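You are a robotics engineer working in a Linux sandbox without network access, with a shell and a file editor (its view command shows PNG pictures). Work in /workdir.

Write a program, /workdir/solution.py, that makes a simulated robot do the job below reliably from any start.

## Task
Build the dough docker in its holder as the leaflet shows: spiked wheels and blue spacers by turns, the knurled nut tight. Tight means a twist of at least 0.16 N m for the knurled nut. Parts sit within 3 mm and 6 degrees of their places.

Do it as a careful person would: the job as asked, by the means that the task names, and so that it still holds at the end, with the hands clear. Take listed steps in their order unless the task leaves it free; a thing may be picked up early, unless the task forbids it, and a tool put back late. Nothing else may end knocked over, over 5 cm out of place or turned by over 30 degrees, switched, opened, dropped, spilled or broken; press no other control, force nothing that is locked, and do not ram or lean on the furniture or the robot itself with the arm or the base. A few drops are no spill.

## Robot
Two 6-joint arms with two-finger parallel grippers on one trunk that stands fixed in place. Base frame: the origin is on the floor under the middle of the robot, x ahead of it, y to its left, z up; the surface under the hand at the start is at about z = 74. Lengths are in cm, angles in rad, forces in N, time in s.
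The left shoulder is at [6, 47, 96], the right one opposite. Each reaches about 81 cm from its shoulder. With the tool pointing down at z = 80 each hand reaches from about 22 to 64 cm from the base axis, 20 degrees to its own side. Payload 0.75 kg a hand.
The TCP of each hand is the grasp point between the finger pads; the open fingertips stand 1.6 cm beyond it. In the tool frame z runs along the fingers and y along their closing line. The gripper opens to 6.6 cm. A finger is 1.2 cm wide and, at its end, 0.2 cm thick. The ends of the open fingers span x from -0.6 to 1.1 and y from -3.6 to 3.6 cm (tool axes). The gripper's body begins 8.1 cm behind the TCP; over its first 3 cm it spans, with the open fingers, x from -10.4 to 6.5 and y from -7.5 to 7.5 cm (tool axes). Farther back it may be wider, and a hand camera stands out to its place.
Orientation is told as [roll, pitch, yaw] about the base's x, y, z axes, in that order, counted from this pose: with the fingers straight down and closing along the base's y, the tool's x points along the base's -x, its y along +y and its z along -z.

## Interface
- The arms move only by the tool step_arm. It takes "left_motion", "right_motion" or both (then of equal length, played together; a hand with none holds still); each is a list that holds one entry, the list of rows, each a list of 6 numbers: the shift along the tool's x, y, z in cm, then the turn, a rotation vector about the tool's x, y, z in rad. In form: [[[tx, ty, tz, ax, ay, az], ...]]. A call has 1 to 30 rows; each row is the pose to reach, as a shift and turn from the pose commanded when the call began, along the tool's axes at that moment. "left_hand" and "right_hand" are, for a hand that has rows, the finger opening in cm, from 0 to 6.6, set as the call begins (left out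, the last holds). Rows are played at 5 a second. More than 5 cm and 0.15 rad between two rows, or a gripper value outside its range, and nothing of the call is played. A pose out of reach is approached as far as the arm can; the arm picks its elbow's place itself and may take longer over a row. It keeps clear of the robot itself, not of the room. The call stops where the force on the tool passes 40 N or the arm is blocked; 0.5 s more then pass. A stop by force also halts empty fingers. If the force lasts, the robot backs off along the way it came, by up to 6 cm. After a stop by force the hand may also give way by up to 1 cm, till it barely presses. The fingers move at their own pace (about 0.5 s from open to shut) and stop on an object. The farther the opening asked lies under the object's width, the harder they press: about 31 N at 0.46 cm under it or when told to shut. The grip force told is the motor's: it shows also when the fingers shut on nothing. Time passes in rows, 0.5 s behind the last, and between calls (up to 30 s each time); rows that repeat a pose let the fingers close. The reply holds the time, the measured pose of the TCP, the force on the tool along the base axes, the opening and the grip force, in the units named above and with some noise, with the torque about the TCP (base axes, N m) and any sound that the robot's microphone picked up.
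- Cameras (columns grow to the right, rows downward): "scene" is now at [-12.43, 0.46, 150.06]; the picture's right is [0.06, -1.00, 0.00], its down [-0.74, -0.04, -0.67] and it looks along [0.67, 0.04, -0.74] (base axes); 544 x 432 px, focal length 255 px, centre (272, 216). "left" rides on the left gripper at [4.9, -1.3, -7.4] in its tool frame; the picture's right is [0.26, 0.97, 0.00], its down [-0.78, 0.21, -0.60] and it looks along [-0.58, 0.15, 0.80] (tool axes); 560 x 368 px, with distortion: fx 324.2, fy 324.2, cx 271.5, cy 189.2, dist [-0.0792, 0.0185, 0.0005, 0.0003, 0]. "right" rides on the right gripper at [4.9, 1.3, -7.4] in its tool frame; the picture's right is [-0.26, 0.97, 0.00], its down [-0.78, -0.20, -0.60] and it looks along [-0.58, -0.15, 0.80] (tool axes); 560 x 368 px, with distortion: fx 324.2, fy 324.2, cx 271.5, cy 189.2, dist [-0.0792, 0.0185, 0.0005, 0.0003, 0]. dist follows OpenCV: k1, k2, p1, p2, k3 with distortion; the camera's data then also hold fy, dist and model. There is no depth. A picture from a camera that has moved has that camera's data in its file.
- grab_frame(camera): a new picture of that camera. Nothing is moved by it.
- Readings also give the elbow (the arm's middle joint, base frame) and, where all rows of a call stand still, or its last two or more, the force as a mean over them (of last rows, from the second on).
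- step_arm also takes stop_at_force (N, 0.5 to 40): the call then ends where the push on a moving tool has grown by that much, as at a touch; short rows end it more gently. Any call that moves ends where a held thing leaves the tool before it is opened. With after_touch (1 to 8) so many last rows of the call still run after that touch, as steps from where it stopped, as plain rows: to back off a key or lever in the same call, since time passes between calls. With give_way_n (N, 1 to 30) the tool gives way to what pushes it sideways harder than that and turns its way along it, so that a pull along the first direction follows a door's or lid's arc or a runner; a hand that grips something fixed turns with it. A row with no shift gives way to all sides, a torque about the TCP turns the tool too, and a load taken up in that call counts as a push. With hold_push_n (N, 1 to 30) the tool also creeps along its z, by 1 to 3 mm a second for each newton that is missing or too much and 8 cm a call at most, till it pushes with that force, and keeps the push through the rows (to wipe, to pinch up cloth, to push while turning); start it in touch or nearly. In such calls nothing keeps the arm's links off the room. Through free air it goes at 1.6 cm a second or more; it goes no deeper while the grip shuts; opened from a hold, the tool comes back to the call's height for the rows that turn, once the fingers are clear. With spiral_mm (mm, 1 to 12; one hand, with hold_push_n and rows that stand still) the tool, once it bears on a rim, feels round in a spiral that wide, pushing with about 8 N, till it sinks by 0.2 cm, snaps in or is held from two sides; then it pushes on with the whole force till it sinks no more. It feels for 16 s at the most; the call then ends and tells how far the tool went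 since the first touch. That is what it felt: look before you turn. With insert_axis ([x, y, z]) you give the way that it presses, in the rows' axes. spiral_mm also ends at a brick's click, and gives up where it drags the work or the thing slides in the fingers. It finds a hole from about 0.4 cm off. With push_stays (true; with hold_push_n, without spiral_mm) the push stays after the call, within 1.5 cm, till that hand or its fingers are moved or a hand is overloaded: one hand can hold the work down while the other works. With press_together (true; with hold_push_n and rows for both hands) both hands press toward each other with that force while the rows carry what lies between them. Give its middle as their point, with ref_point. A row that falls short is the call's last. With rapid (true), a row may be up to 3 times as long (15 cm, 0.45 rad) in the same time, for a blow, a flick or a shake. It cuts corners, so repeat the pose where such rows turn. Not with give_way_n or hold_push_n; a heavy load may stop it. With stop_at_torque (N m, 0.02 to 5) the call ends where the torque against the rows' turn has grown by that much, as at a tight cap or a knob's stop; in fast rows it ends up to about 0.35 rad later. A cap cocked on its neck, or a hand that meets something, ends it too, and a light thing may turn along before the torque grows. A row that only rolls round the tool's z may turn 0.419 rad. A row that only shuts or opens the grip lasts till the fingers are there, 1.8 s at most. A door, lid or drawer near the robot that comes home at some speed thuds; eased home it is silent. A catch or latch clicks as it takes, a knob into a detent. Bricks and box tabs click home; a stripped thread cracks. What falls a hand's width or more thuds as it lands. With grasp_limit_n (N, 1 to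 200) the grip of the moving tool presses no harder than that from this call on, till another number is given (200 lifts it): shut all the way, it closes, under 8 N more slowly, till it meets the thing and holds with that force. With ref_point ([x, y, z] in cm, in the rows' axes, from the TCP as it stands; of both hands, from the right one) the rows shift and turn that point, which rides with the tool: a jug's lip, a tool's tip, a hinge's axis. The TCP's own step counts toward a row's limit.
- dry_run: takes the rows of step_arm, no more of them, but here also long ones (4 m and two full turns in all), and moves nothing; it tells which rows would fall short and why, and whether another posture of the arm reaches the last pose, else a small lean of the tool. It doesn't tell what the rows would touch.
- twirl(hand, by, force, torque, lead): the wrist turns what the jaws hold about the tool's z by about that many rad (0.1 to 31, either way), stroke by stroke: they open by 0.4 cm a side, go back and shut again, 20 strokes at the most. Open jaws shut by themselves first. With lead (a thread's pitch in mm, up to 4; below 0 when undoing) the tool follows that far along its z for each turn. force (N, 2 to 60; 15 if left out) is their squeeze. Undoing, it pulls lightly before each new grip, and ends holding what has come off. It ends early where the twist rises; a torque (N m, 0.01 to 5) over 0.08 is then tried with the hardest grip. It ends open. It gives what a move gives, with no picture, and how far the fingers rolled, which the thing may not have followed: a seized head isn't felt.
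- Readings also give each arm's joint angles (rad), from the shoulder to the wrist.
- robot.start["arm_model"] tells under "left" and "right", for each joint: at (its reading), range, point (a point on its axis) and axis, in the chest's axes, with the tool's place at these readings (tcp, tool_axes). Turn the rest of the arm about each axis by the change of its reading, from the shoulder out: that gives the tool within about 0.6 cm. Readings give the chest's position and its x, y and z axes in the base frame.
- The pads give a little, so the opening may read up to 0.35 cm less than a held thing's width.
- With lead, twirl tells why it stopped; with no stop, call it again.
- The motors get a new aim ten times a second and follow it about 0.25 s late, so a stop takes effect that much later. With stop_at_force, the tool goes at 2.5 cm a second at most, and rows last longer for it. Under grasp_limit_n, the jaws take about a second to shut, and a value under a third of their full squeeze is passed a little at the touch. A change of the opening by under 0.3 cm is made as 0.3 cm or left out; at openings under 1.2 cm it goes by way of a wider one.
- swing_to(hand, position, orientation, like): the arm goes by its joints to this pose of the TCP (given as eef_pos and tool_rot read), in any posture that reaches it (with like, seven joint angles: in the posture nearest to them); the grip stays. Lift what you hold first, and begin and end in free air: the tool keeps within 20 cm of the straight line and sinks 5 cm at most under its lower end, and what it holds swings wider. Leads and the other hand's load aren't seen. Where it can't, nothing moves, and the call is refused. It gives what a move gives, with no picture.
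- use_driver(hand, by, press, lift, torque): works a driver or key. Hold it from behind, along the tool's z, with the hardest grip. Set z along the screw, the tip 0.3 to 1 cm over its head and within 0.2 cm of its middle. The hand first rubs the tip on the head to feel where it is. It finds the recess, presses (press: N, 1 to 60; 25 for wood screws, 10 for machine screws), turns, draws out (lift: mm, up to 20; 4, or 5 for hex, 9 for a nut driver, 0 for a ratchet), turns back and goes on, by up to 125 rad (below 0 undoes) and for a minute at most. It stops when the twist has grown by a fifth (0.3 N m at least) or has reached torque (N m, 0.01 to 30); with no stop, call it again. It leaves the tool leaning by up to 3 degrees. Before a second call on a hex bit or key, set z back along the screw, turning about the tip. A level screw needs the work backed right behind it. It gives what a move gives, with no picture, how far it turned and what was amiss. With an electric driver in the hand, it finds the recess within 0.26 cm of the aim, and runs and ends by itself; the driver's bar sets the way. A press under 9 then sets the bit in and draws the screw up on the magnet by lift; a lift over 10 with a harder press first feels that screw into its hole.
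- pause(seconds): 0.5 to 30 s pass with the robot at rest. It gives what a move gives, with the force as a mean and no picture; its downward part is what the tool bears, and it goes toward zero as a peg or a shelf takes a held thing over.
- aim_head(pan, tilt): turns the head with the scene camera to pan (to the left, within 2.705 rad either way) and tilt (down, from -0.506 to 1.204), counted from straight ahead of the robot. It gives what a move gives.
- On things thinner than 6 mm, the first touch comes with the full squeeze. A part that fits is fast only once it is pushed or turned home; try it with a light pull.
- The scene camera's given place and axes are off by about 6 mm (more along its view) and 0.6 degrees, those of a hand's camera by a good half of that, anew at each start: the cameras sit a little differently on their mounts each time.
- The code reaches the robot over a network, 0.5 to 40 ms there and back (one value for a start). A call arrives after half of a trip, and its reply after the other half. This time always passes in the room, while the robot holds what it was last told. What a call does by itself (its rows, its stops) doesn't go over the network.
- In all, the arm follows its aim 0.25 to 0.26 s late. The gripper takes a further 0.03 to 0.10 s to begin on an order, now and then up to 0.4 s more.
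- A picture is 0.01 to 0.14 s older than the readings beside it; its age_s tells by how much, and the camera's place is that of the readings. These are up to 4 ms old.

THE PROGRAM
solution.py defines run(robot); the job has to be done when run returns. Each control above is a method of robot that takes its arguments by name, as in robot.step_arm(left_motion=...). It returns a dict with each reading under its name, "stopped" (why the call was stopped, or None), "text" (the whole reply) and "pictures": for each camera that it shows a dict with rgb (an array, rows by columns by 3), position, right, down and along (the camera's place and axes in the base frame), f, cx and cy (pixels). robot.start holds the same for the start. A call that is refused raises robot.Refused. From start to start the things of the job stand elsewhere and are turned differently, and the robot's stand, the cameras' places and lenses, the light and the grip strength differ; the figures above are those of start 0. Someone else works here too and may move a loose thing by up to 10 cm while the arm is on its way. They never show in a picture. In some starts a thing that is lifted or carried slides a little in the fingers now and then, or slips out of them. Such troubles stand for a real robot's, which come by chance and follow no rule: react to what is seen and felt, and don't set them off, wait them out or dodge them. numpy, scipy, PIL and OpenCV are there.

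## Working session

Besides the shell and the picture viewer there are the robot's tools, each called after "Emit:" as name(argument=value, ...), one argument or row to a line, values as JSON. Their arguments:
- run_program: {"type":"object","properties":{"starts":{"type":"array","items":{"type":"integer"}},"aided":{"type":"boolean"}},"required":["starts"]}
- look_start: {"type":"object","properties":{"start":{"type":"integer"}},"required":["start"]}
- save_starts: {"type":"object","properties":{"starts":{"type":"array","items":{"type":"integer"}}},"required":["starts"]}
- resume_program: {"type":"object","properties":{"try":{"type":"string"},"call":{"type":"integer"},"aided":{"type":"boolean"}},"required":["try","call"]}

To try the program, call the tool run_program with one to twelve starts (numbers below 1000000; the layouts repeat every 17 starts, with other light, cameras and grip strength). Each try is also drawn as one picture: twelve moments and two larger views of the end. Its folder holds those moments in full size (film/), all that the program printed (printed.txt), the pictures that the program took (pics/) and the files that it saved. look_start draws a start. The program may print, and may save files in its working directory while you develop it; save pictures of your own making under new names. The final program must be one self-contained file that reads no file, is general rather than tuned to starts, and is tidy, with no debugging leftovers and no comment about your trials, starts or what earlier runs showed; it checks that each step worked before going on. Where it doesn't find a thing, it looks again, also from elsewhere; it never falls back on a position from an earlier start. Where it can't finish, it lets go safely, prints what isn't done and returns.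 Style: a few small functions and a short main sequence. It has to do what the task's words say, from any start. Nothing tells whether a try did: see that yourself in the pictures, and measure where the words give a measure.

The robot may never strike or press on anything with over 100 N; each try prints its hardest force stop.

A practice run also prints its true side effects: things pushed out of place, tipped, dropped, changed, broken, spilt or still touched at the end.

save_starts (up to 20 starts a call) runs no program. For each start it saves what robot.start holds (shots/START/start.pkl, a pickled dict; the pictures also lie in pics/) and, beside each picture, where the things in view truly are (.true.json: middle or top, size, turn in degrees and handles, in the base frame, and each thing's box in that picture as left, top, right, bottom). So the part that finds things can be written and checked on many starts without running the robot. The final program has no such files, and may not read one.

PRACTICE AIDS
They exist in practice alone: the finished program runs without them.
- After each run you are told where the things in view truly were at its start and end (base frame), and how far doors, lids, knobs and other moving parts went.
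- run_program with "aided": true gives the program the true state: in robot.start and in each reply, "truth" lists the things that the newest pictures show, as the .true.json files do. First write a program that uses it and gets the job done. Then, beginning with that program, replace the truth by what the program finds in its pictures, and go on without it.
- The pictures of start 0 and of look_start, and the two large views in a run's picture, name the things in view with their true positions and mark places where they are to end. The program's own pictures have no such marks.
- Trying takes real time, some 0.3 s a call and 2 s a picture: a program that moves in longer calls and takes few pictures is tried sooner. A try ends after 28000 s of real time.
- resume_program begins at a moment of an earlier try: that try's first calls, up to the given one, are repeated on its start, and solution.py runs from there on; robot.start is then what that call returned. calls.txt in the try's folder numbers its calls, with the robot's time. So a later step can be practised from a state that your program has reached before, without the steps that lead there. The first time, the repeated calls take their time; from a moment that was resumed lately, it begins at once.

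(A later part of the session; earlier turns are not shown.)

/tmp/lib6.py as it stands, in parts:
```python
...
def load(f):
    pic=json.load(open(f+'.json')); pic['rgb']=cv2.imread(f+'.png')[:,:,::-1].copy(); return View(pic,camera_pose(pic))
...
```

Emit:
run_program(
  starts=[1000,1001,1002,1003,1004,1005,1006,1007,1008,1009,1010,1011],
)

```text
start 1000: the program ran to its end; ended at 1151 s after 689 calls; force stops 0; side effects: none; picture: runs/053_start1000/film.png
truly, at the start (base frame, cm): docker holder middle [43.4, -9.5, 79.4], turned 105.0 degrees; docker frame middle [30.7, -39.1, 75.3], turned -125.0 degrees; spiked wheel middle [28.5, 13.3, 74.7], turned -71.0 degrees; spiked wheel middle [31.5, 31.4, 74.7], turned -19.0 degrees; spiked wheel middle [37.5, 11.7, 74.7], turned 12.0 degrees; wheel spacer middle [31.2, -17.4, 74.5], turned -65.0 degrees; spiked wheel middle [44.9, 32.2, 74.7], turned 98.0 degrees; wheel spacer middle [32.1, -12.7, 74.5], turned 19.0 degrees; spiked wheel middle [50.8, 16.7, 74.7], turned 148.0 degrees; knurled nut middle [24.8, -16.9, 74.7], turned 100.0 degrees; leaflet middle [70.0, -5.1, 87.3], turned -93.0 degrees
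truly, at the end (base frame, cm): docker holder middle [34.5, 9.5, 79.4], turned 160.0 degrees; docker frame middle [33.1, 10.0, 83.2], turned 160.0 degrees; spiked wheel middle [41.5, 7.1, 87.4], turned -89.0 degrees; spiked wheel middle [41.5, 7.0, 82.7], turned -148.0 degrees; spiked wheel middle [41.5, 7.0, 79.3], turned 32.0 degrees; spiked wheel middle [41.5, 7.1, 85.0], turned 31.0 degrees; spiked wheel middle [47.9, 35.5, 74.7], turned 161.0 degrees; knurled nut middle [41.5, 7.0, 90.5], turned -5.0 degrees
Setback: the holder is not where it was
Setback: the fingers did not get hold
Setback: found no good grip on the spacer
Setback: the wheel is not where it was
Setback: the wheel is not where it was
Setback: the wheel is not where it was
The dough docker is built and its nut is tight.

start 1001: the program ran to its end; ended at 843 s after 561 calls; force stops 0; side effects: none; picture: runs/053_start1001/film.png
truly, at the start (base frame, cm): docker holder middle [46.9, -8.3, 79.4], turned -150.0 degrees; docker frame middle [41.8, -32.7, 75.3], turned -74.0 degrees; spiked wheel middle [31.2, 16.6, 74.7], turned 143.0 degrees; wheel spacer middle [27.3, 6.0, 74.5], turned -60.0 degrees; spiked wheel middle [27.4, 27.5, 74.7], turned -72.0 degrees; spiked wheel middle [43.2, 11.0, 74.7], turned -76.0 degrees; wheel spacer middle [30.2, -6.3, 74.5], turned -93.0 degrees; spiked wheel middle [52.5, 19.3, 74.7], turned -76.0 degrees; wheel spacer middle [26.3, -19.5, 74.5], turned 147.0 degrees; spiked wheel middle [57.8, 9.4, 74.7], turned 123.0 degrees; knurled nut middle [21.6, -23.5, 74.7], turned -102.0 degrees
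truly, at the end (base frame, cm): docker holder middle [38.5, -0.2, 79.4], turned -101.0 degrees; docker frame middle [38.2, -1.5, 83.2], turned -101.0 degrees; spiked wheel middle [39.9, 7.3, 86.4], turned -166.0 degrees; spiked wheel middle [40.0, 7.3, 84.0], turned 16.0 degrees; spiked wheel middle [39.9, 7.3, 81.7], turned -75.0 degrees; spiked wheel middle [39.9, 7.2, 79.3], turned -75.0 degrees; spiked wheel middle [40.0, 7.2, 88.8], turned 88.0 degrees; knurled nut middle [39.9, 7.2, 90.5], turned 161.0 degrees
Setback: the fingers did not get hold
The dough docker is built and its nut is tight.

start 1002: the program ran to its end; ended at 1188 s after 733 calls; force stops 0; side effects: none; picture: runs/053_start1002/film.png
truly, at the start (base frame, cm): docker holder middle [50.1, -10.2, 79.4], turned -77.0 degrees; docker frame middle [55.3, -38.3, 75.3], turned -107.0 degrees; spiked wheel middle [34.8, 12.3, 74.7], turned 96.0 degrees; wheel spacer middle [33.1, -2.2, 74.5], turned -13.0 degrees; spiked wheel middle [29.9, 32.6, 74.7], turned -96.0 degrees; wheel spacer middle [38.8, -8.9, 74.5], turned 100.0 degrees; spiked wheel middle [42.7, 10.8, 74.7], turned -6.0 degrees; wheel spacer middle [38.5, -18.9, 74.5], turned 132.0 degrees; spiked wheel middle [39.2, 21.3, 74.7], turned 164.0 degrees; wheel spacer middle [30.7, -18.3, 74.5], turned -69.0 degrees; spiked wheel middle [54.2, 10.2, 74.7], turned 112.0 degrees; knurled nut middle [34.1, -12.9, 74.7], turned 149.0 degrees
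truly, at the end (base frame, cm): docker holder middle [47.2, 0.4, 79.4], turned -55.0 degrees; docker frame middle [48.0, -0.9, 83.2], turned -55.0 degrees; spiked wheel middle [43.0, 6.5, 88.8], turned 150.0 degrees; spiked wheel middle [43.0, 6.5, 86.4], turned 0.0 degrees; spiked wheel middle [42.9, 6.5, 84.0], turned 27.0 degrees; spiked wheel middle [42.9, 6.5, 81.7], turned 180.0 degrees; spiked wheel middle [42.9, 6.5, 79.3], turned 90.0 degrees; knurled nut middle [42.9, 6.5, 90.5], turned 163.0 degrees
Setback: the frame is not to be seen over the holder
Setback: something slipped out of the left hand
Setback: something slipped out of the left hand
The dough docker is built and its nut is tight.

start 1003: the program ran to its end; ended at 719 s after 507 calls; force stops 0; side effects: none; picture: runs/053_start1003/film.png
truly, at the start (base frame, cm): docker holder middle [58.9, 4.6, 79.4], turned -112.0 degrees; docker frame middle [56.0, -24.2, 75.3], turned -124.0 degrees; spiked wheel middle [42.8, 28.7, 74.7], turned -82.0 degrees; wheel spacer middle [41.4, 11.1, 74.5], turned 54.0 degrees; spiked wheel middle [35.3, 38.9, 74.7], turned -109.0 degrees; wheel spacer middle [40.9, 6.9, 74.5], turned -101.0 degrees; spiked wheel middle [54.8, 30.5, 74.7], turned -125.0 degrees; wheel spacer middle [44.9, -8.0, 74.5], turned 65.0 degrees; spiked wheel middle [65.5, 37.5, 74.7], turned -98.0 degrees; wheel spacer middle [41.0, -3.9, 74.5], turned 90.0 degrees; spiked wheel middle [65.6, 25.5, 74.7], turned 64.0 degrees; knurled nut middle [39.5, -8.5, 74.7], turned 46.0 degrees
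truly, at the end (base frame, cm): docker holder middle [51.9, 9.0, 79.4], turned -82.0 degrees; docker frame middle [52.1, 7.6, 83.2], turned -82.0 degrees; spiked wheel middle [50.9, 16.5, 84.0], turned -136.0 degrees; spiked wheel middle [50.9, 16.5, 86.4], turned 134.0 degrees; spiked wheel middle [50.8, 16.5, 81.7], turned -164.0 degrees; spiked wheel middle [50.8, 16.5, 79.3], turned -106.0 degrees; spiked wheel middle [50.9, 16.5, 88.8], turned 73.0 degrees; knurled nut middle [50.9, 16.5, 90.5], turned 104.0 degrees
The dough docker is built and its nut is tight.

start 1004: the program ran to its end; ended at 679 s after 423 calls; force stops 0; side effects: none; picture: runs/053_start1004/film.png
truly, at the start (base frame, cm): docker holder middle [38.9, -4.6, 79.4], turned 100.0 degrees; docker frame middle [34.9, -36.1, 75.3], turned -81.0 degrees; spiked wheel middle [22.4, 12.4, 74.7], turned -29.0 degrees; spiked wheel middle [22.5, 23.7, 74.7], turned 83.0 degrees; spiked wheel middle [35.1, 15.6, 74.7], turned 93.0 degrees; spiked wheel middle [44.0, 35.1, 74.7], turned 46.0 degrees; spiked wheel middle [44.9, 17.5, 74.7], turned 101.0 degrees; knurled nut middle [24.8, -20.4, 74.7], turned -111.0 degrees; leaflet middle [68.6, 8.0, 87.3], turned -97.0 degrees
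truly, at the end (base frame, cm): docker holder middle [36.4, 9.0, 79.4], turned 103.0 degrees; docker frame middle [36.0, 10.4, 83.2], turned 104.0 degrees; spiked wheel middle [38.2, 1.8, 86.4], turned 29.0 degrees; spiked wheel middle [18.2, 28.1, 74.7], turned 78.0 degrees; spiked wheel middle [38.1, 1.8, 81.7], turned 164.0 degrees; wheel spacer middle [38.1, 1.7, 87.6], turned -92.0 degrees; spiked wheel middle [38.2, 1.7, 79.3], turned -59.0 degrees; spiked wheel middle [38.1, 1.8, 84.1], turned 135.0 degrees; knurled nut middle [24.8, -20.4, 74.7], turned -111.0 degrees
Setback: the wheel is not where it was
Setback: no part is to be had that is needed now
Setback: no part is to be had that is needed now
Setback: no part is to be had that is needed now
Setback: no part is to be had that is needed now
Setback: no part is to be had that is needed now
Setback: no part is to be had that is needed now
Setback: no part is to be had that is needed now
Not done: put on wheel 5; put on the nut and tighten it

start 1005: the program ran to its end; ended at 631 s after 404 calls; force stops 0; side effects: none; picture: runs/053_start1005/film.png
truly, at the start (base frame, cm): docker holder middle [38.0, 1.0, 79.4], turned -90.0 degrees; docker frame middle [38.9, -25.7, 75.3], turned -72.0 degrees; spiked wheel middle [22.1, 18.2, 74.7], turned -170.0 degrees; wheel spacer middle [28.5, 18.0, 74.5], turned -95.0 degrees; spiked wheel middle [22.9, 39.4, 74.7], turned 151.0 degrees; wheel spacer middle [26.4, 10.2, 74.5], turned -72.0 degrees; spiked wheel middle [35.4, 20.7, 74.7], turned 63.0 degrees; wheel spacer middle [24.6, -0.4, 74.5], turned 15.0 degrees; spiked wheel middle [53.1, 35.1, 74.7], turned -101.0 degrees; wheel spacer middle [23.5, 4.6, 74.5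], turned -17.0 degrees; spiked wheel middle [48.3, 15.5, 74.7], turned -60.0 degrees; leaflet middle [66.0, 4.4, 87.3], turned -98.0 degrees
truly, at the end (base frame, cm): docker holder middle [38.0, 1.0, 79.4], turned -90.0 degrees; docker frame middle [38.0, -0.5, 83.2], turned -90.0 degrees; spiked wheel middle [38.0, 8.4, 86.5], turned -105.0 degrees; spiked wheel middle [22.9, 39.4, 74.7], turned 151.0 degrees; spiked wheel middle [38.0, 8.4, 84.1], turned 75.0 degrees; wheel spacer middle [37.9, 8.4, 85.3], turned 47.0 degrees; spiked wheel middle [38.0, 8.5, 81.7], turned -164.0 degrees; spiked wheel middle [38.0, 8.4, 79.3], turned -61.0 degrees; knurled nut middle [18.8, -4.6, 74.7], turned -10.0 degrees
Setback: the spacer is not where it was
Setback: the spacer is not where it was
Setback: no part is to be had that is needed now
Setback: no part is to be had that is needed now
Setback: no part is to be had that is needed now
Setback: no part is to be had that is needed now
Setback: no part is to be had that is needed now
Setback: no part is to be had that is needed now
Not done: put on spacer 4; put on wheel 5; put on the nut and tighten it

start 1006: the program ran to its end; ended at 895 s after 592 calls; force stops 0; side effects: none; picture: runs/053_start1006/film.png
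truly, at the start (base frame, cm): docker holder middle [53.6, -9.9, 79.4], turned -76.0 degrees; docker frame middle [40.4, -38.8, 75.3], turned -102.0 degrees; spiked wheel middle [42.3, 9.0, 74.7], turned -81.0 degrees; wheel spacer middle [30.9, -5.8, 74.5], turned -152.0 degrees; spiked wheel middle [45.2, 37.8, 74.7], turned 153.0 degrees; wheel spacer middle [36.1, -4.7, 74.5], turned 169.0 degrees; spiked wheel middle [34.0, 17.4, 74.7], turned 102.0 degrees; wheel spacer middle [41.2, 0.7, 74.5], turned -55.0 degrees; spiked wheel middle [46.2, 26.6, 74.7], turned 84.0 degrees; wheel spacer middle [42.1, -8.6, 74.5], turned 89.0 degrees; spiked wheel middle [55.9, 15.8, 74.7], turned 20.0 degrees; knurled nut middle [37.7, -15.9, 74.7], turned -160.0 degrees
truly, at the end (base frame, cm): docker holder middle [47.6, 5.4, 79.4], turned -71.0 degrees; docker frame middle [48.0, 4.0, 83.2], turned -71.0 degrees; spiked wheel middle [45.2, 12.5, 86.4], turned -166.0 degrees; spiked wheel middle [45.2, 12.5, 81.7], turned 150.0 degrees; spiked wheel middle [45.1, 12.5, 84.1], turned 136.0 degrees; spiked wheel middle [45.1, 12.6, 79.3], turned 91.0 degrees; spiked wheel middle [45.2, 12.5, 88.8], turned 27.0 degrees; knurled nut middle [45.2, 12.5, 90.5], turned 34.0 degrees
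Setback: something slipped out of the left hand
The dough docker is built and its nut is tight.

start 1007: the program ran to its end; ended at 727 s after 481 calls; force stops 0; side effects: none; picture: runs/053_start1007/film.png
truly, at the start (base frame, cm): docker holder middle [56.6, 2.1, 79.4], turned -104.0 degrees; docker frame middle [55.1, -29.3, 75.3], turned -118.0 degrees; spiked wheel middle [44.8, 24.2, 74.7], turned 177.0 degrees; wheel spacer middle [36.8, 7.9, 74.5], turned 20.0 degrees; spiked wheel middle [43.9, 32.0, 74.7], turned -91.0 degrees; wheel spacer middle [35.2, 1.0, 74.5], turned -151.0 degrees; spiked wheel middle [52.4, 21.7, 74.7], turned 12.0 degrees; wheel spacer middle [53.2, -14.0, 74.5], turned -4.0 degrees; spiked wheel middle [53.5, 39.1, 74.7], turned 63.0 degrees; wheel spacer middle [44.1, -5.2, 74.5], turned 159.0 degrees; spiked wheel middle [62.7, 27.3, 74.7], turned -16.0 degrees; knurled nut middle [42.4, -10.8, 74.7], turned 154.0 degrees
truly, at the end (base frame, cm): docker holder middle [47.7, 3.5, 79.4], turned -67.0 degrees; docker frame middle [48.3, 2.2, 83.2], turned -67.0 degrees; spiked wheel middle [44.8, 10.4, 84.0], turned 179.0 degrees; spiked wheel middle [44.8, 10.4, 86.4], turned -136.0 degrees; spiked wheel middle [44.8, 10.4, 88.8], turned -1.0 degrees; spiked wheel middle [44.8, 10.4, 81.7], turned 44.0 degrees; spiked wheel middle [44.8, 10.5, 79.3], turned -31.0 degrees; knurled nut middle [44.8, 10.4, 90.5], turned -154.0 degrees
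The dough docker is built and its nut is tight.

start 1008: the program ran to its end; ended at 793 s after 517 calls; force stops 0; side effects: none; picture: runs/053_start1008/film.png
truly, at the start (base frame, cm): docker holder middle [46.2, -6.5, 79.4], turned -94.0 degrees; docker frame middle [34.8, -34.2, 75.3], turned -77.0 degrees; spiked wheel middle [28.6, 10.9, 74.7], turned 150.0 degrees; spiked wheel middle [29.4, 25.1, 74.7], turned -179.0 degrees; wheel spacer middle [36.8, 5.7, 74.5], turned -6.0 degrees; spiked wheel middle [39.9, 12.9, 74.7], turned -126.0 degrees; spiked wheel middle [34.3, 37.4, 74.7], turned 162.0 degrees; wheel spacer middle [37.3, -14.1, 74.5], turned -16.0 degrees; spiked wheel middle [47.4, 23.8, 74.7], turned 103.0 degrees; knurled nut middle [36.4, -1.4, 74.7], turned 136.0 degrees; leaflet middle [66.4, -7.1, 87.3], turned -99.0 degrees
truly, at the end (base frame, cm): docker holder middle [45.2, 3.2, 79.4], turned -94.0 degrees; docker frame middle [45.0, 1.7, 83.2], turned -95.0 degrees; spiked wheel middle [45.7, 10.6, 84.0], turned -167.0 degrees; spiked wheel middle [45.8, 10.6, 81.7], turned 103.0 degrees; spiked wheel middle [45.7, 10.6, 86.4], turned -61.0 degrees; spiked wheel middle [45.7, 10.6, 88.8], turned -2.0 degrees; spiked wheel middle [45.7, 10.6, 79.3], turned 72.0 degrees; knurled nut middle [45.7, 10.6, 90.5], turned 159.0 degrees
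Setback: something slipped out of the left hand
Setback: something slipped out of the left hand
The dough docker is built and its nut is tight.

start 1009: the program ran to its end; ended at 1086 s after 712 calls; force stops 0; side effects: none; picture: runs/053_start1009/film.png
truly, at the start (base frame, cm): docker holder middle [59.5, -5.9, 79.4], turned -100.0 degrees; docker frame middle [60.1, -34.6, 75.3], turned -102.0 degrees; spiked wheel middle [39.1, 17.2, 74.7], turned -89.0 degrees; wheel spacer middle [41.3, 3.1, 74.5], turned 60.0 degrees; spiked wheel middle [37.5, 32.7, 74.7], turned 141.0 degrees; wheel spacer middle [47.8, -1.7, 74.5], turned -17.0 degrees; spiked wheel middle [54.7, 17.2, 74.7], turned 155.0 degrees; wheel spacer middle [48.2, -9.3, 74.5], turned -115.0 degrees; spiked wheel middle [50.1, 28.8, 74.7], turned -74.0 degrees; wheel spacer middle [39.3, -14.3, 74.5], turned -162.0 degrees; spiked wheel middle [67.6, 22.2, 74.7], turned -90.0 degrees; knurled nut middle [39.3, -21.2, 74.7], turned 120.0 degrees
truly, at the end (base frame, cm): docker holder middle [46.7, 1.7, 79.4], turned -33.0 degrees; docker frame middle [47.9, 0.8, 83.2], turned -33.0 degrees; spiked wheel middle [40.4, 5.7, 81.7], turned -77.0 degrees; spiked wheel middle [40.4, 5.7, 84.0], turned 58.0 degrees; spiked wheel middle [40.4, 5.7, 79.3], turned 164.0 degrees; spiked wheel middle [40.4, 5.7, 86.4], turned -122.0 degrees; spiked wheel middle [40.4, 5.7, 88.8], turned -137.0 degrees; knurled nut middle [40.5, 5.7, 90.5], turned -110.0 degrees
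Setback: the holder is not where it was
Setback: the fingers did not get hold
Setback: the nut did not go over the tip
The dough docker is built and its nut is tight.

start 1010: the program ran to its end; ended at 653 s after 448 calls; force stops 0; side effects: none; picture: runs/053_start1010/film.png
truly, at the start (base frame, cm): docker holder middle [44.3, -0.9, 79.4], turned -94.0 degrees; docker frame middle [35.9, -29.6, 75.3], turned -98.0 degrees; spiked wheel middle [35.3, 24.8, 74.7], turned -51.0 degrees; spiked wheel middle [30.1, 39.7, 74.7], turned 137.0 degrees; spiked wheel middle [45.5, 23.0, 74.7], turned 105.0 degrees; spiked wheel middle [50.8, 39.5, 74.7], turned 121.0 degrees; wheel spacer middle [33.8, -4.6, 74.5], turned -170.0 degrees; spiked wheel middle [55.3, 9.4, 74.7], turned -102.0 degrees; knurled nut middle [30.3, 0.8, 74.7], turned 18.0 degrees; leaflet middle [74.5, -10.3, 87.3], turned -87.0 degrees
truly, at the end (base frame, cm): docker holder middle [42.7, 1.7, 79.4], turned -92.0 degrees; docker frame middle [42.6, 0.2, 83.2], turned -93.0 degrees; spiked wheel middle [43.0, 9.1, 84.0], turned -16.0 degrees; spiked wheel middle [43.0, 9.1, 88.8], turned -135.0 degrees; spiked wheel middle [43.0, 9.1, 79.3], turned 106.0 degrees; spiked wheel middle [43.0, 9.1, 81.7], turned 105.0 degrees; spiked wheel middle [43.0, 9.1, 86.4], turned -104.0 degrees; knurled nut middle [43.0, 9.1, 90.5], turned 42.0 degrees
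Setback: something slipped out of the left hand
The dough docker is built and its nut is tight.

start 1011: the program ran to its end; ended at 734 s after 487 calls; force stops 0; side effects: none; picture: runs/053_start1011/film.png
truly, at the start (base frame, cm): docker holder middle [42.4, -10.3, 79.4], turned -93.0 degrees; docker frame middle [41.4, -38.5, 75.3], turned -71.0 degrees; spiked wheel middle [23.7, 13.0, 74.7], turned 166.0 degrees; wheel spacer middle [30.1, -8.5, 74.5], turned 92.0 degrees; spiked wheel middle [34.9, 25.2, 74.7], turned 168.0 degrees; wheel spacer middle [31.6, -1.2, 74.5], turned -77.0 degrees; spiked wheel middle [35.9, 13.7, 74.7], turned -57.0 degrees; wheel spacer middle [34.1, -14.0, 74.5], turned -89.0 degrees; spiked wheel middle [43.7, 22.9, 74.7], turned -105.0 degrees; wheel spacer middle [25.3, -10.6, 74.5], turned -37.0 degrees; spiked wheel middle [44.9, 10.7, 74.7], turned 174.0 degrees; knurled nut middle [21.6, -30.7, 74.7], turned -92.0 degrees; leaflet middle [65.9, -1.1, 87.3], turned -108.0 degrees
truly, at the end (base frame, cm): docker holder middle [39.9, -2.2, 79.4], turned -78.0 degrees; docker frame middle [40.1, -3.7, 83.2], turned -78.0 degrees; spiked wheel middle [38.4, 5.1, 88.8], turned -44.0 degrees; spiked wheel middle [38.3, 5.2, 81.7], turned -104.0 degrees; spiked wheel middle [38.3, 5.1, 84.1], turned -45.0 degrees; spiked wheel middle [38.4, 5.1, 86.4], turned -105.0 degrees; spiked wheel middle [38.3, 5.2, 79.3], turned 151.0 degrees; knurled nut middle [38.3, 5.1, 90.5], turned 144.0 degrees
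The dough docker is built and its nut is tight.
```

```bash
cd /workdir; ls runs/053_start1000/pics | wc -l; ls runs/053_start1000/pics | head -5; cat runs/053_start1000/printed.txt; head -5 runs/053_start1000/calls.txt; python3 - <<'E'
import glob,json,re
F=sorted(glob.glob('/workdir/runs/053_start1000/pics/*.json'))
print([f.split('/')[-1] for f in F][:200]); print(json.load(open(F[10])))
E
```

```text
240
000_left.json
000_left.png
000_right.json
000_right.png
000_scene.json
Setback: the holder is not where it was
Setback: the fingers did not get hold
Setback: found no good grip on the spacer
Setback: the wheel is not where it was
Setback: the wheel is not where it was
Setback: the wheel is not where it was
The dough docker is built and its nut is tight.
1 2.1 s step_arm
2 4.7 s step_arm
3 4.7 s grab_frame
4 6.3 s step_arm
5 6.3 s grab_frame
['000_left.json', '000_right.json', '000_scene.json', '003_left.json', '006_right.json', '007_scene.json', '010_left.json', '012_left.json', '016_left.json', '020_right.json', '023_right.json', '027_right.json', '031_left.json', '056_left.json', '080_right.json', '082_scene.json', '084_right.json', '087_right.json', '089_right.json', '093_left.json', '097_right.json', '100_left.json', '103_left.json', '106_right.json', '110_left.json', '135_right.json', '155_right.json', '170_scene.json', '172_right.json', '176_left.json', '198_left.json', '215_left.json', '219_right.json', '222_left.json', '226_right.json', '235_scene.json', '237_right.json', '241_left.json', '243_left.json', '245_left.json', '248_left.json', '250_scene.json', '252_right.json', '255_left.json', '258_left.json', '261_right.json', '282_right.json', '297_scene.json', '299_right.json', '301_right.json', '317_scene.json', '319_right.json', '322_left.json', '339_scene.json',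 '341_left.json', '344_right.json', '355_left.json', '357_left.json', '371_left.json', '373_left.json', '380_left.json', '385_left.json', '387_left.json', '389_left.json', '400_left.json', '402_left.json', '415_left.json', '417_left.json', '427_left.json', '429_left.json', '443_left.json', '446_left.json', '448_left.json', '451_right.json', '461_right.json', '463_right.json', '477_right.json', '480_left.json', '491_left.json', '493_left.json', '507_left.json', '511_right.json', '522_right.json', '524_right.json', '538_right.json', '542_left.json', '552_left.json', '554_left.json', '568_left.json', '571_right.json', '583_right.json', '585_right.json', '599_right.json', '602_left.json', '604_scene.json', '606_left.json', '608_left.json', '610_scene.json', '612_left.json', '614_left.json', '616_scene.json', '618_left.json', '620_left.json', '631_left.json', '633_left.json', '644_left.json', '647_right.json', '659_right.json', '661_right.json', '674_left.json', '678_left.json', '681_left.json', '688_left.json', '698_left.json', '703_left.json', '710_left.json', '716_left.json', '721_left.json', '728_left.json', '738_left.json']
{'position': [44.48, -9.13, 107.03], 'right': [0.2667, -0.954, -0.1365], 'down': [-0.9215, -0.2939, 0.2538], 'along': [-0.2822, 0.0581, -0.9576], 'f': 324.2, 'cx': 271.5, 'cy': 189.2, 'fy': 324.2, 'dist': [-0.0792, 0.0185, 0.0005, 0.0003, 0], 'model': 'radial', 'age_s': 0.037}
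```

View /workdir/runs/053_start1000/film.png

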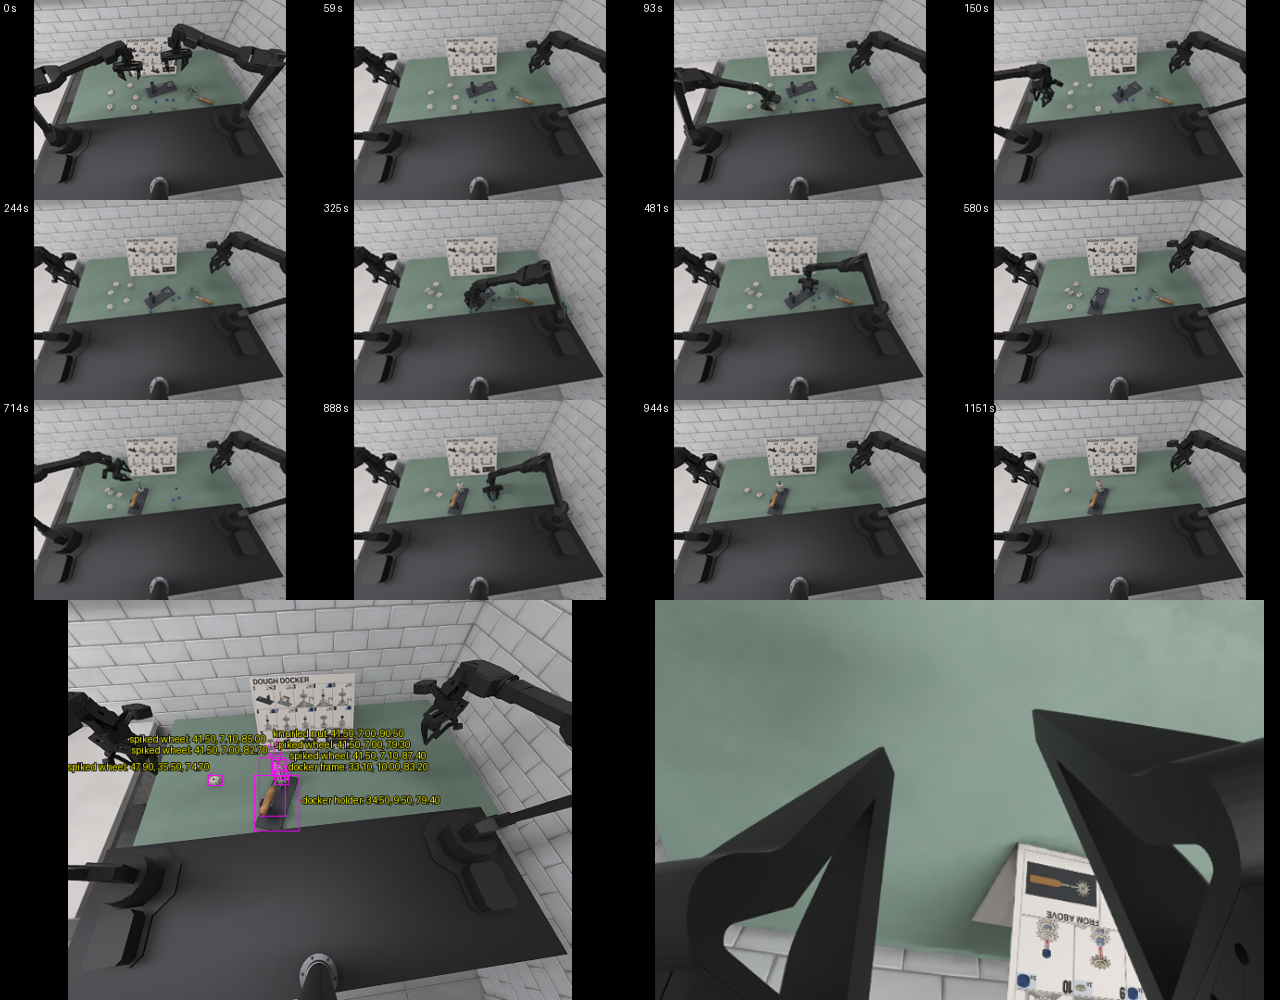

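```bash
cd /workdir; ls; ls src; wc -l src/*; ls runs | tail -30
```

```text
dev
pics
runs
shots
solution.py
src
src_old
src_v1
src_v2
src_v3
src_v4
src_v5
src_v6
src_v7
src_v8
src_v9
start0
tools
trace.txt
v
a_geo.py
b_models.py
c_view.py
d_arm.py
e_maps.py
f_bench.py
g_survey.py
h_pick.py
i_holder.py
j_tip.py
k_frame.py
l_thread.py
m_nut.py
n_main.py
   91 src/a_geo.py
  114 src/b_models.py
  130 src/c_view.py
  206 src/d_arm.py
   76 src/e_maps.py
  337 src/f_bench.py
   90 src/g_survey.py
  179 src/h_pick.py
  110 src/i_holder.py
   59 src/j_tip.py
  136 src/k_frame.py
   91 src/l_thread.py
   99 src/m_nut.py
   54 src/n_main.py
 1772 total
051_start137
051_start149
051_start153
051_start160
051_start177
051_start52
052_start120
052_start124
052_start160
052_start200
052_start201
052_start202
052_start203
052_start204
052_start205
052_start206
052_start207
052_start52
053_start1000
053_start1001
053_start1002
053_start1003
053_start1004
053_start1005
053_start1006
053_start1007
053_start1008
053_start1009
053_start1010
053_start1011
```

```bash
cd /workdir; cat src/a_geo.py src/b_models.py src/c_view.py
```

```text
"""Builds the dough docker in its holder: the frame, wheels and spacers by turns, the nut.

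Lengths are in cm, angles in rad, and a pose is a 4 x 4 matrix in the base frame.
"""
from collections import Counter, namedtuple
from contextlib import suppress
from itertools import product

import cv2
import numpy as np
from scipy.spatial.transform import Rotation

TABLE = 74.0


class Unfinished(Exception):
    """A step could not be done."""


# ---------------------------------------------------------------- poses and shapes

def shift(x=0.0, y=0.0, z=0.0):
    pose = np.eye(4)
    pose[:3, 3] = x, y, z
    return pose


def turn(x=0.0, y=0.0, z=0.0):
    pose = np.eye(4)
    pose[:3, :3] = cv2.Rodrigues(np.array([x, y, z], float))[0]
    return pose


def moved(step):
    """The pose of a shift and a rotation vector, given as six numbers."""
    return shift(*step[:3]) @ turn(*step[3:6])


def step_between(start, end):
    """The shift and rotation vector that lead from one pose to another, in the first's axes."""
    pose = inverse(start) @ end
    return np.r_[pose[:3, 3], Rotation.from_matrix(pose[:3, :3]).as_rotvec()]


def apply(pose, points):
    return np.asarray(points, float) @ pose[:3, :3].T + pose[:3, 3]


def lifted(pose, height):
    return shift(z=height) @ pose


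def heading(pose):
    return np.arctan2(pose[1, 0], pose[0, 0])


def upright(point, yaw=0.0):
    return shift(*point) @ turn(z=yaw)


def on_table(x, y, yaw=0.0):
    return upright((x, y, TABLE), yaw)


def tool(point, yaw, lean=0.0):
    """A tool pose with a level closing line; the fingers lean toward the camera's side, yaw."""
    return upright(point, yaw) @ turn(y=-lean) @ turn(x=np.pi)


def line(start, end, pitch=1.5):
    """The poses on the straight way from start to end."""
    step = step_between(start, end)
    count = int(max(norm(step[:3]) / pitch, norm(step[3:]) / 0.1)) + 1
    return [start @ moved(step * k / count) for k in range(1, count + 1)]


def ring(radius, z, count=32):
    angles = np.arange(count) * 2 * np.pi / count
    return np.c_[radius * np.cos(angles), radius * np.sin(angles), np.full(count, z)]


def lathed(*profile, count=32):
    """The corners of a round body about z, from (radius, z) pairs."""
    return np.vstack([ring(radius, z, count) for radius, z in profile])


def block(xs, ys, zs):
    return np.array([(x, y, z) for x in xs for y in ys for z in zs], float)


inverse, norm = np.linalg.inv, np.linalg.norm


# ---------------------------------------------------------------- the things

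# A solid is convex. Its edge lists the changes of (light, green, blue) of which one is met on
# leaving it, each scaled to 1; against numbers the solids behind that edge, 0 for none.
Solid = namedtuple("Solid", "corners edge against", defaults=(None, (0,)))
# A kind of thing: its solids, its patches of colour from above, the turns in which it is sought,
# its radius and height if it is round, the pose in which it lies, and the support that a fit needs.
Kind = namedtuple("Kind", "name solids patches turns radius height lying least", defaults=(0, 0, np.eye(4), 0.7))
# Something that stands in a hand's way: a rectangle grown by a radius, up to a height.
Obstacle = namedtuple("Obstacle", "pose half radius top")


class Thing:
    def __init__(self, kind, pose):
        self.kind, self.pose = kind, pose


def placed(pose, solids):
    return [solid._replace(corners=apply(pose, solid.corners)) for solid in solids]


TO_GREEN, TO_LIGHT, TO_DARK, FROM_BLUE = [(0, 25, 0)], [(5, 0, 0)], [(-5, 0, 0)], [(0, 0, -5)]
TO_ANY = TO_GREEN + TO_LIGHT + TO_DARK
DARK, STEEL, CREAM, BLUE, WOOD = range(5)
ALONG_X = turn(y=np.pi / 2)

SOCKET, RING_TOP, RING_RADIUS = shift(-7.5, 0, 0), 2.6, 1.8
PLATE = block((-12.5, 12.5), (-5, 5), (0.2, 0.95))
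HOLDER = Kind("holder", [
    Solid(PLATE, TO_GREEN),
    Solid(apply(SOCKET, ring(RING_RADIUS, RING_TOP)), TO_DARK, (0, 1)),
    Solid(apply(SOCKET, ring(0.845, RING_TOP)), TO_LIGHT, (2,)),
    Solid(block((6, 8.44), (-2.19, 2.19), (1, 10.7)), TO_GREEN),
], {DARK: [PLATE]}, np.radians(range(0, 180, 3)))

# The frame's origin is its threaded tip; z runs up the axle and x along the handle.
FOOT, COLLAR, THREAD, WIRE_X, HANDLE_Z = -16.0, -12.6, -1.4, 5.0, -7.12
SEAT = SOCKET @ shift(z=17.2)


def frame_solids(edge, girth=1.0):
    """The steel rods, which seem thinner where their sides mirror the table, then the handle."""
    handle = shift(z=HANDLE_Z) @ ALONG_X
    rods = [(np.eye(4), 0.8, FOOT + 0.05, -14.6), (shift(z=-13.62) @ ALONG_X, 0.37, 1, WIRE_X - 0.9),
            (np.eye(4), 1.1, -14.6, COLLAR - 0.08), (shift(WIRE_X), 0.37, -12.7, HANDLE_Z - 0.9),
            (handle, 0.37, WIRE_X + 0.9, 8), (np.eye(4), 0.5, COLLAR, THREAD), (np.eye(4), 0.39, THREAD, -0.05)]
    return ([Solid(apply(pose, lathed((radius * girth, start), (radius * girth, end))), edge)
             for pose, radius, start, end in rods]
            + [Solid(apply(handle, lathed((0.9, 8.03), (1.31, 9.3), (1.31, 18.6), (0.9, 19.2))), [(0, 0, 3)])])


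def lying_frame(side):
    """The frame lying on one side or the other, about the near end of its handle."""
    lying = shift(-8, HANDLE_Z * side, 1.48) @ turn(x=side * (np.pi / 2 - 0.025))
    solids = [solid._replace(edge=TO_GREEN) for solid in placed(lying, frame_solids(None, 0.85))]
    patches = {STEEL: [solid.corners for solid in solids[:-1]], WOOD: [solids[-1].corners]}
    return Kind("frame", solids, patches, np.radians(range(0, 360, 4)), lying=lying, least=0.5)


FRAME, LYING_FRAMES = Kind("frame", frame_solids(TO_ANY), {}, []), [lying_frame(1), lying_frame(-1)]
PINCH = shift(z=-2.3)  # where fingers hold the axle, and about which point it is seen from above
FRAME_FROM_ABOVE = placed(inverse(PINCH), [
    *frame_solids(None)[3:5], frame_solids(None)[1], Solid(ring(1.1, COLLAR), TO_DARK + TO_GREEN),
    *frame_solids(None)[5:], Solid(ring(0.29, 0), TO_LIGHT + TO_GREEN, (0, 6))])
FRAME_BALLS = np.array([(0, 0, z, 1.2) for z in range(-15, 0, 3)] + [(4.5, 0, -13, 1.2)]
                       + [(x, 0, HANDLE_Z, 1.7) for x in range(6, 20, 3)])

SPIKES = [apply(shift(z=0.7) @ turn(z=k * np.pi / 6) @ ALONG_X, lathed((0.28, 1.8), (0.135, 2.78), count=8))
          for k in range(12)]
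WHEEL = Kind("wheel", [Solid(spike, TO_GREEN + TO_DARK) for spike in SPIKES] + [
    Solid(lathed((1.8, 0.35), (1.8, 1.05)), TO_GREEN + TO_DARK),
    Solid(ring(0.54, 1.4), TO_LIGHT + TO_DARK, (13,)),
], {CREAM: SPIKES + [ring(1.8, 0)]}, np.radians(range(0, 30, 6)), 2.8, 1.4)
SPACER = Kind("spacer", [
    Solid(lathed((1.0, 0), (1.0, 1.0)), FROM_BLUE),
    Solid(ring(0.55, 1.0), TO_LIGHT + TO_DARK, (1,)),
], {BLUE: [ring(1.0, 0)]}, [0.0], 1.0, 1.0)
NUT = Kind("nut", [
    Solid(ring(1.325, 1.5), TO_GREEN + TO_DARK),
    Solid(ring(0.415, 1.5), TO_LIGHT + TO_DARK, (1,)),
], {STEEL: [ring(1.3, 0)]}, [0.0], 1.35, 1.5)
STACK = [WHEEL, SPACER] * 4 + [WHEEL]
ORDER = [FRAME, *STACK, NUT]
UPRIGHT = {kind.name: kind for kind in ORDER}


def on_rim(kind, solids, least):
    lying = shift(-kind.height / 2, 0, kind.radius) @ ALONG_X
    return kind._replace(solids=placed(lying, solids), turns=np.radians(range(0, 360, 30)),
                         height=2 * kind.radius, lying=lying, least=least)


NUT_ON_RIM = on_rim(NUT, [Solid(lathed((0.85, 0), (0.85, 0.5)), TO_ANY),
                          Solid(lathed((1.35, 0.5), (1.35, 1.5)), TO_ANY)], 0.52)
NUT_ON_HEAD = NUT._replace(lying=shift(z=NUT.height) @ turn(x=np.pi), least=0.49, solids=[
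    Solid(ring(1.325, 1.0), TO_GREEN + TO_DARK),
    Solid(lathed((0.85, 1.0), (0.85, 1.5)), TO_LIGHT + TO_DARK, (0, 1)),
    Solid(ring(0.415, 1.5), TO_LIGHT + TO_DARK, (2,))])
# The ways in which each thing may come to lie.
RESTS = {"frame": LYING_FRAMES, "wheel": [WHEEL], "spacer": [SPACER, on_rim(SPACER, SPACER.solids[:1], 0.7)],
         "nut": [NUT, NUT_ON_HEAD, NUT_ON_RIM]}

TIP = block((-0.2, 0.8), (0, 0.17), (1.65,))
KNUCKLE = np.array([(-1.47, 0.35, -2), (1.6, 0.35, -2), (-1.47, 1.78, -2), (1.5, 1.78, -2)])


def finger_solids(opening):
    """The ends of the two fingers, then the rest of them, in the tool's axes."""
    middle = (TIP.mean(0) + 3 * KNUCKLE) / 4 + (TIP[[0, 2, 1, 3]] - TIP.mean(0)) / 4
    pieces = [(np.r_[TIP, middle], TO_LIGHT), (np.r_[middle, block((-3.2, 2.6), (0.5, 3.6), (-5.5,))], None)]
    return [Solid((corners + (0, opening / 2, 0)) * (1, side, 1), edge)
            for corners, edge in pieces for side in (1, -1)]


# ---------------------------------------------------------------- pictures

Fit = namedtuple("Fit", "pose support covariance")


def sample(image, pixels):
    pixels = pixels.astype(np.float32)
    return cv2.remap(image, pixels[..., 0], pixels[..., 1], cv2.INTER_LINEAR)


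def best_of(fits):
    return max(fits, key=lambda fit: fit.support, default=Fit(None, 0.0, None))


def camera_pose(picture):
    pose = shift(*picture["position"])
    axes = np.c_[picture["right"], picture["down"], picture["along"]]
    pose[:3, :3] = Rotation.from_matrix(axes).as_matrix()
    return pose


class View:
    """A picture, its camera's pose, and the pixels that are hidden by known things."""

    def __init__(self, picture, pose):
        self.picture, self.pose = picture, pose
        self.rgb = cv2.GaussianBlur(picture["rgb"].astype(np.float32), (0, 0), 0.7)
        red, green, blue = cv2.split(np.log(cv2.GaussianBlur(self.rgb, (0, 0), 0.7) + 6))
        self.colour = np.dstack([(red + green + blue) / 3, green - (red + blue) / 2, blue - red])
        self.hidden = np.ones(red.shape, np.uint8)
        self.hidden[3:-3, 3:-3] = 0

    def project(self, points):
        local = apply(inverse(self.pose), points)
        flat = np.clip(local[..., :2] / np.maximum(local[..., 2:], 0.5), -2, 2)
        k1, k2 = self.picture.get("dist", (0, 0))[:2]
        square = (flat ** 2).sum(-1, keepdims=True)
        flat = flat * (1 + k1 * square + k2 * square ** 2)
        return flat * self.picture["f"] + (self.picture["cx"], self.picture["cy"])

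    def outline(self, corners):
        """Points along the outline of a convex body, their pixels and the outward normals."""
        local = apply(inverse(self.pose), corners)
        flat = local[:, :2] / np.maximum(local[:, 2:], 0.5) * self.picture["f"]
        hull = cv2.convexHull(flat.astype(np.float32), returnPoints=False)[:, 0]
        hull = np.r_[hull, hull[0]]
        along = np.r_[0, np.cumsum(norm(np.diff(flat[hull], axis=0), axis=1))]
        stops = np.linspace(0, along[-1], int(np.clip(along[-1] / 3, 12, 250)), endpoint=False)
        points, ahead = (np.array([np.interp(stops + extra, along, column)
                                   for column in corners[hull].T]).T for extra in (0.3, 0.4))
        pixels = self.project(points)
        tangents = self.project(ahead) - pixels
        return points, pixels, tangents[:, ::-1] * (1, -1) / (norm(tangents, axis=1)[:, None] + 1e-9)

    def hide(self, solids, pose, margin=4):
        for solid in placed(pose, solids):
            if apply(inverse(self.pose), solid.corners)[:, 2].min() > -1:
                pixels = self.outline(solid.corners)[1].astype(np.int32)
                cv2.fillPoly(self.hidden, [pixels], 1)
                cv2.polylines(self.hidden, [pixels], True, 1, 2 * margin + 1)

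    def edges(self, solids, pose, span):
        """Seeks each solid's outline within span pixels of where the pose puts it.

        Gives the points sought, the pixels found, the normals, and which were found.
        """
        outlines = [self.outline(apply(pose, solid.corners)) for solid in solids]
        labels = np.zeros_like(self.hidden)
        for number, (_, pixels, _) in enumerate(outlines, 1):
            cv2.fillPoly(labels, [np.round(pixels).astype(np.int32)], number)
        labels[self.hidden > 0] = 255
        offsets = np.arange(-span - 2, span + 2.1, 0.5)
        results = []
        for number, (solid, (points, pixels, normals)) in enumerate(zip(solids, outlines), 1):
            outside, inside = (labels[tuple(np.clip(np.round(pixels + side * normals).astype(int)[:, ::-1],
                                                    0, np.array(labels.shape) - 1).T)] for side in (2.5, -2))
            keep = np.isin(outside, solid.against) & (inside <= number)
            if solid.edge is None or not keep.any():
                continue
            probes = pixels[keep, None] + offsets[:, None] * normals[keep, None]
            rgb, colour = sample(self.rgb, probes), sample(self.colour, probes)
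            slope = norm(rgb[:, 6:-2] - rgb[:, 2:-6], axis=2)
            change = (colour[:, 8:] - colour[:, :-8]) @ np.transpose(solid.edge)
            to_glare = (rgb[:, 8:].min(2) > 230) & (rgb[:, 8:].min(2) > rgb[:, :-8].min(2) + 15)
            match = np.clip(change.max(2), to_glare, 1) * (sample(self.hidden, probes)[:, 4:-4] == 0)
            peak = (slope[:, 1:-1] >= slope[:, :-2]) & (slope[:, 1:-1] > slope[:, 2:])
            score = peak * (match * np.sqrt(slope) * np.exp(-(offsets[4:-4] / span) ** 2))[:, 1:-1]
            rows, best = np.arange(len(score)), score.argmax(1) + 1
            before, at, after = (slope[rows, best + k] for k in (-1, 0, 1))
            found = offsets[best + 4] + np.clip((after - before) / (8 * at - 4 * before - 4 * after + 1e-6), -0.5, 0.5)
            results.append((points[keep], pixels[keep] + found[:, None] * normals[keep], normals[keep],
                            (match[rows, best] > 0.5) & (score.max(1) > 0)))
        return [np.concatenate(part) for part in zip(*results)]

    def fit(self, solids, guess, spread, spans=(8, 5, 3, 2)):
        """Moves the guessed pose, within about spread, till the solids' outlines lie on edges.

        The support is the share of the visible outline that then has an edge within a pixel.
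        A seventh unknown takes up the blur, which puts all edges a little out or in.
        """
        state, stiffness = np.zeros(7), np.diag(1 / np.r_[spread, 0.4] ** 2)
        for span in spans:
            pose = guess @ moved(state)
            found = self.edges(solids, pose, span)
            if not found or found[3].sum() < 10:
                return Fit(guess, 0.0, None)
            points, pixels, normals, good = found
            points = apply(inverse(pose), points)

            def misses(state):
                projected = self.project(apply(guess @ moved(state), points))
                return ((projected - pixels) * normals).sum(1) + state[6]

            for scale in (span / 2, span / 3, span / 4):
                miss = misses(state)
                slopes = np.array([misses(state + 1e-5 * unit) - miss for unit in np.eye(7)]) / 1e-5
                weighted = slopes * good / (1 + (miss / scale) ** 2) ** 2
                covariance = inverse(weighted @ slopes.T + stiffness)
                state = state - covariance @ (weighted @ miss + stiffness @ state)
        return Fit(guess @ moved(state), np.mean(good & (abs(misses(state)) < 1)), covariance[:6, :6])

    def seek(self, solids, guess, spread, reach, spans=(12, 8, 5, 3, 2)):
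        """As fit, but unless that is plainly right, also from starts up to reach across the picture."""
        fits, steps = [self.fit(solids, guess, spread, spans)], np.linspace(-reach, reach, 5)
        if fits[0].support < 0.8:
            starts = block(steps, steps, [0]) @ self.pose[:3, :3].T
            fits += [self.fit(solids, shift(*start) @ guess, spread, spans) for start in starts]
        return best_of(fits)
```

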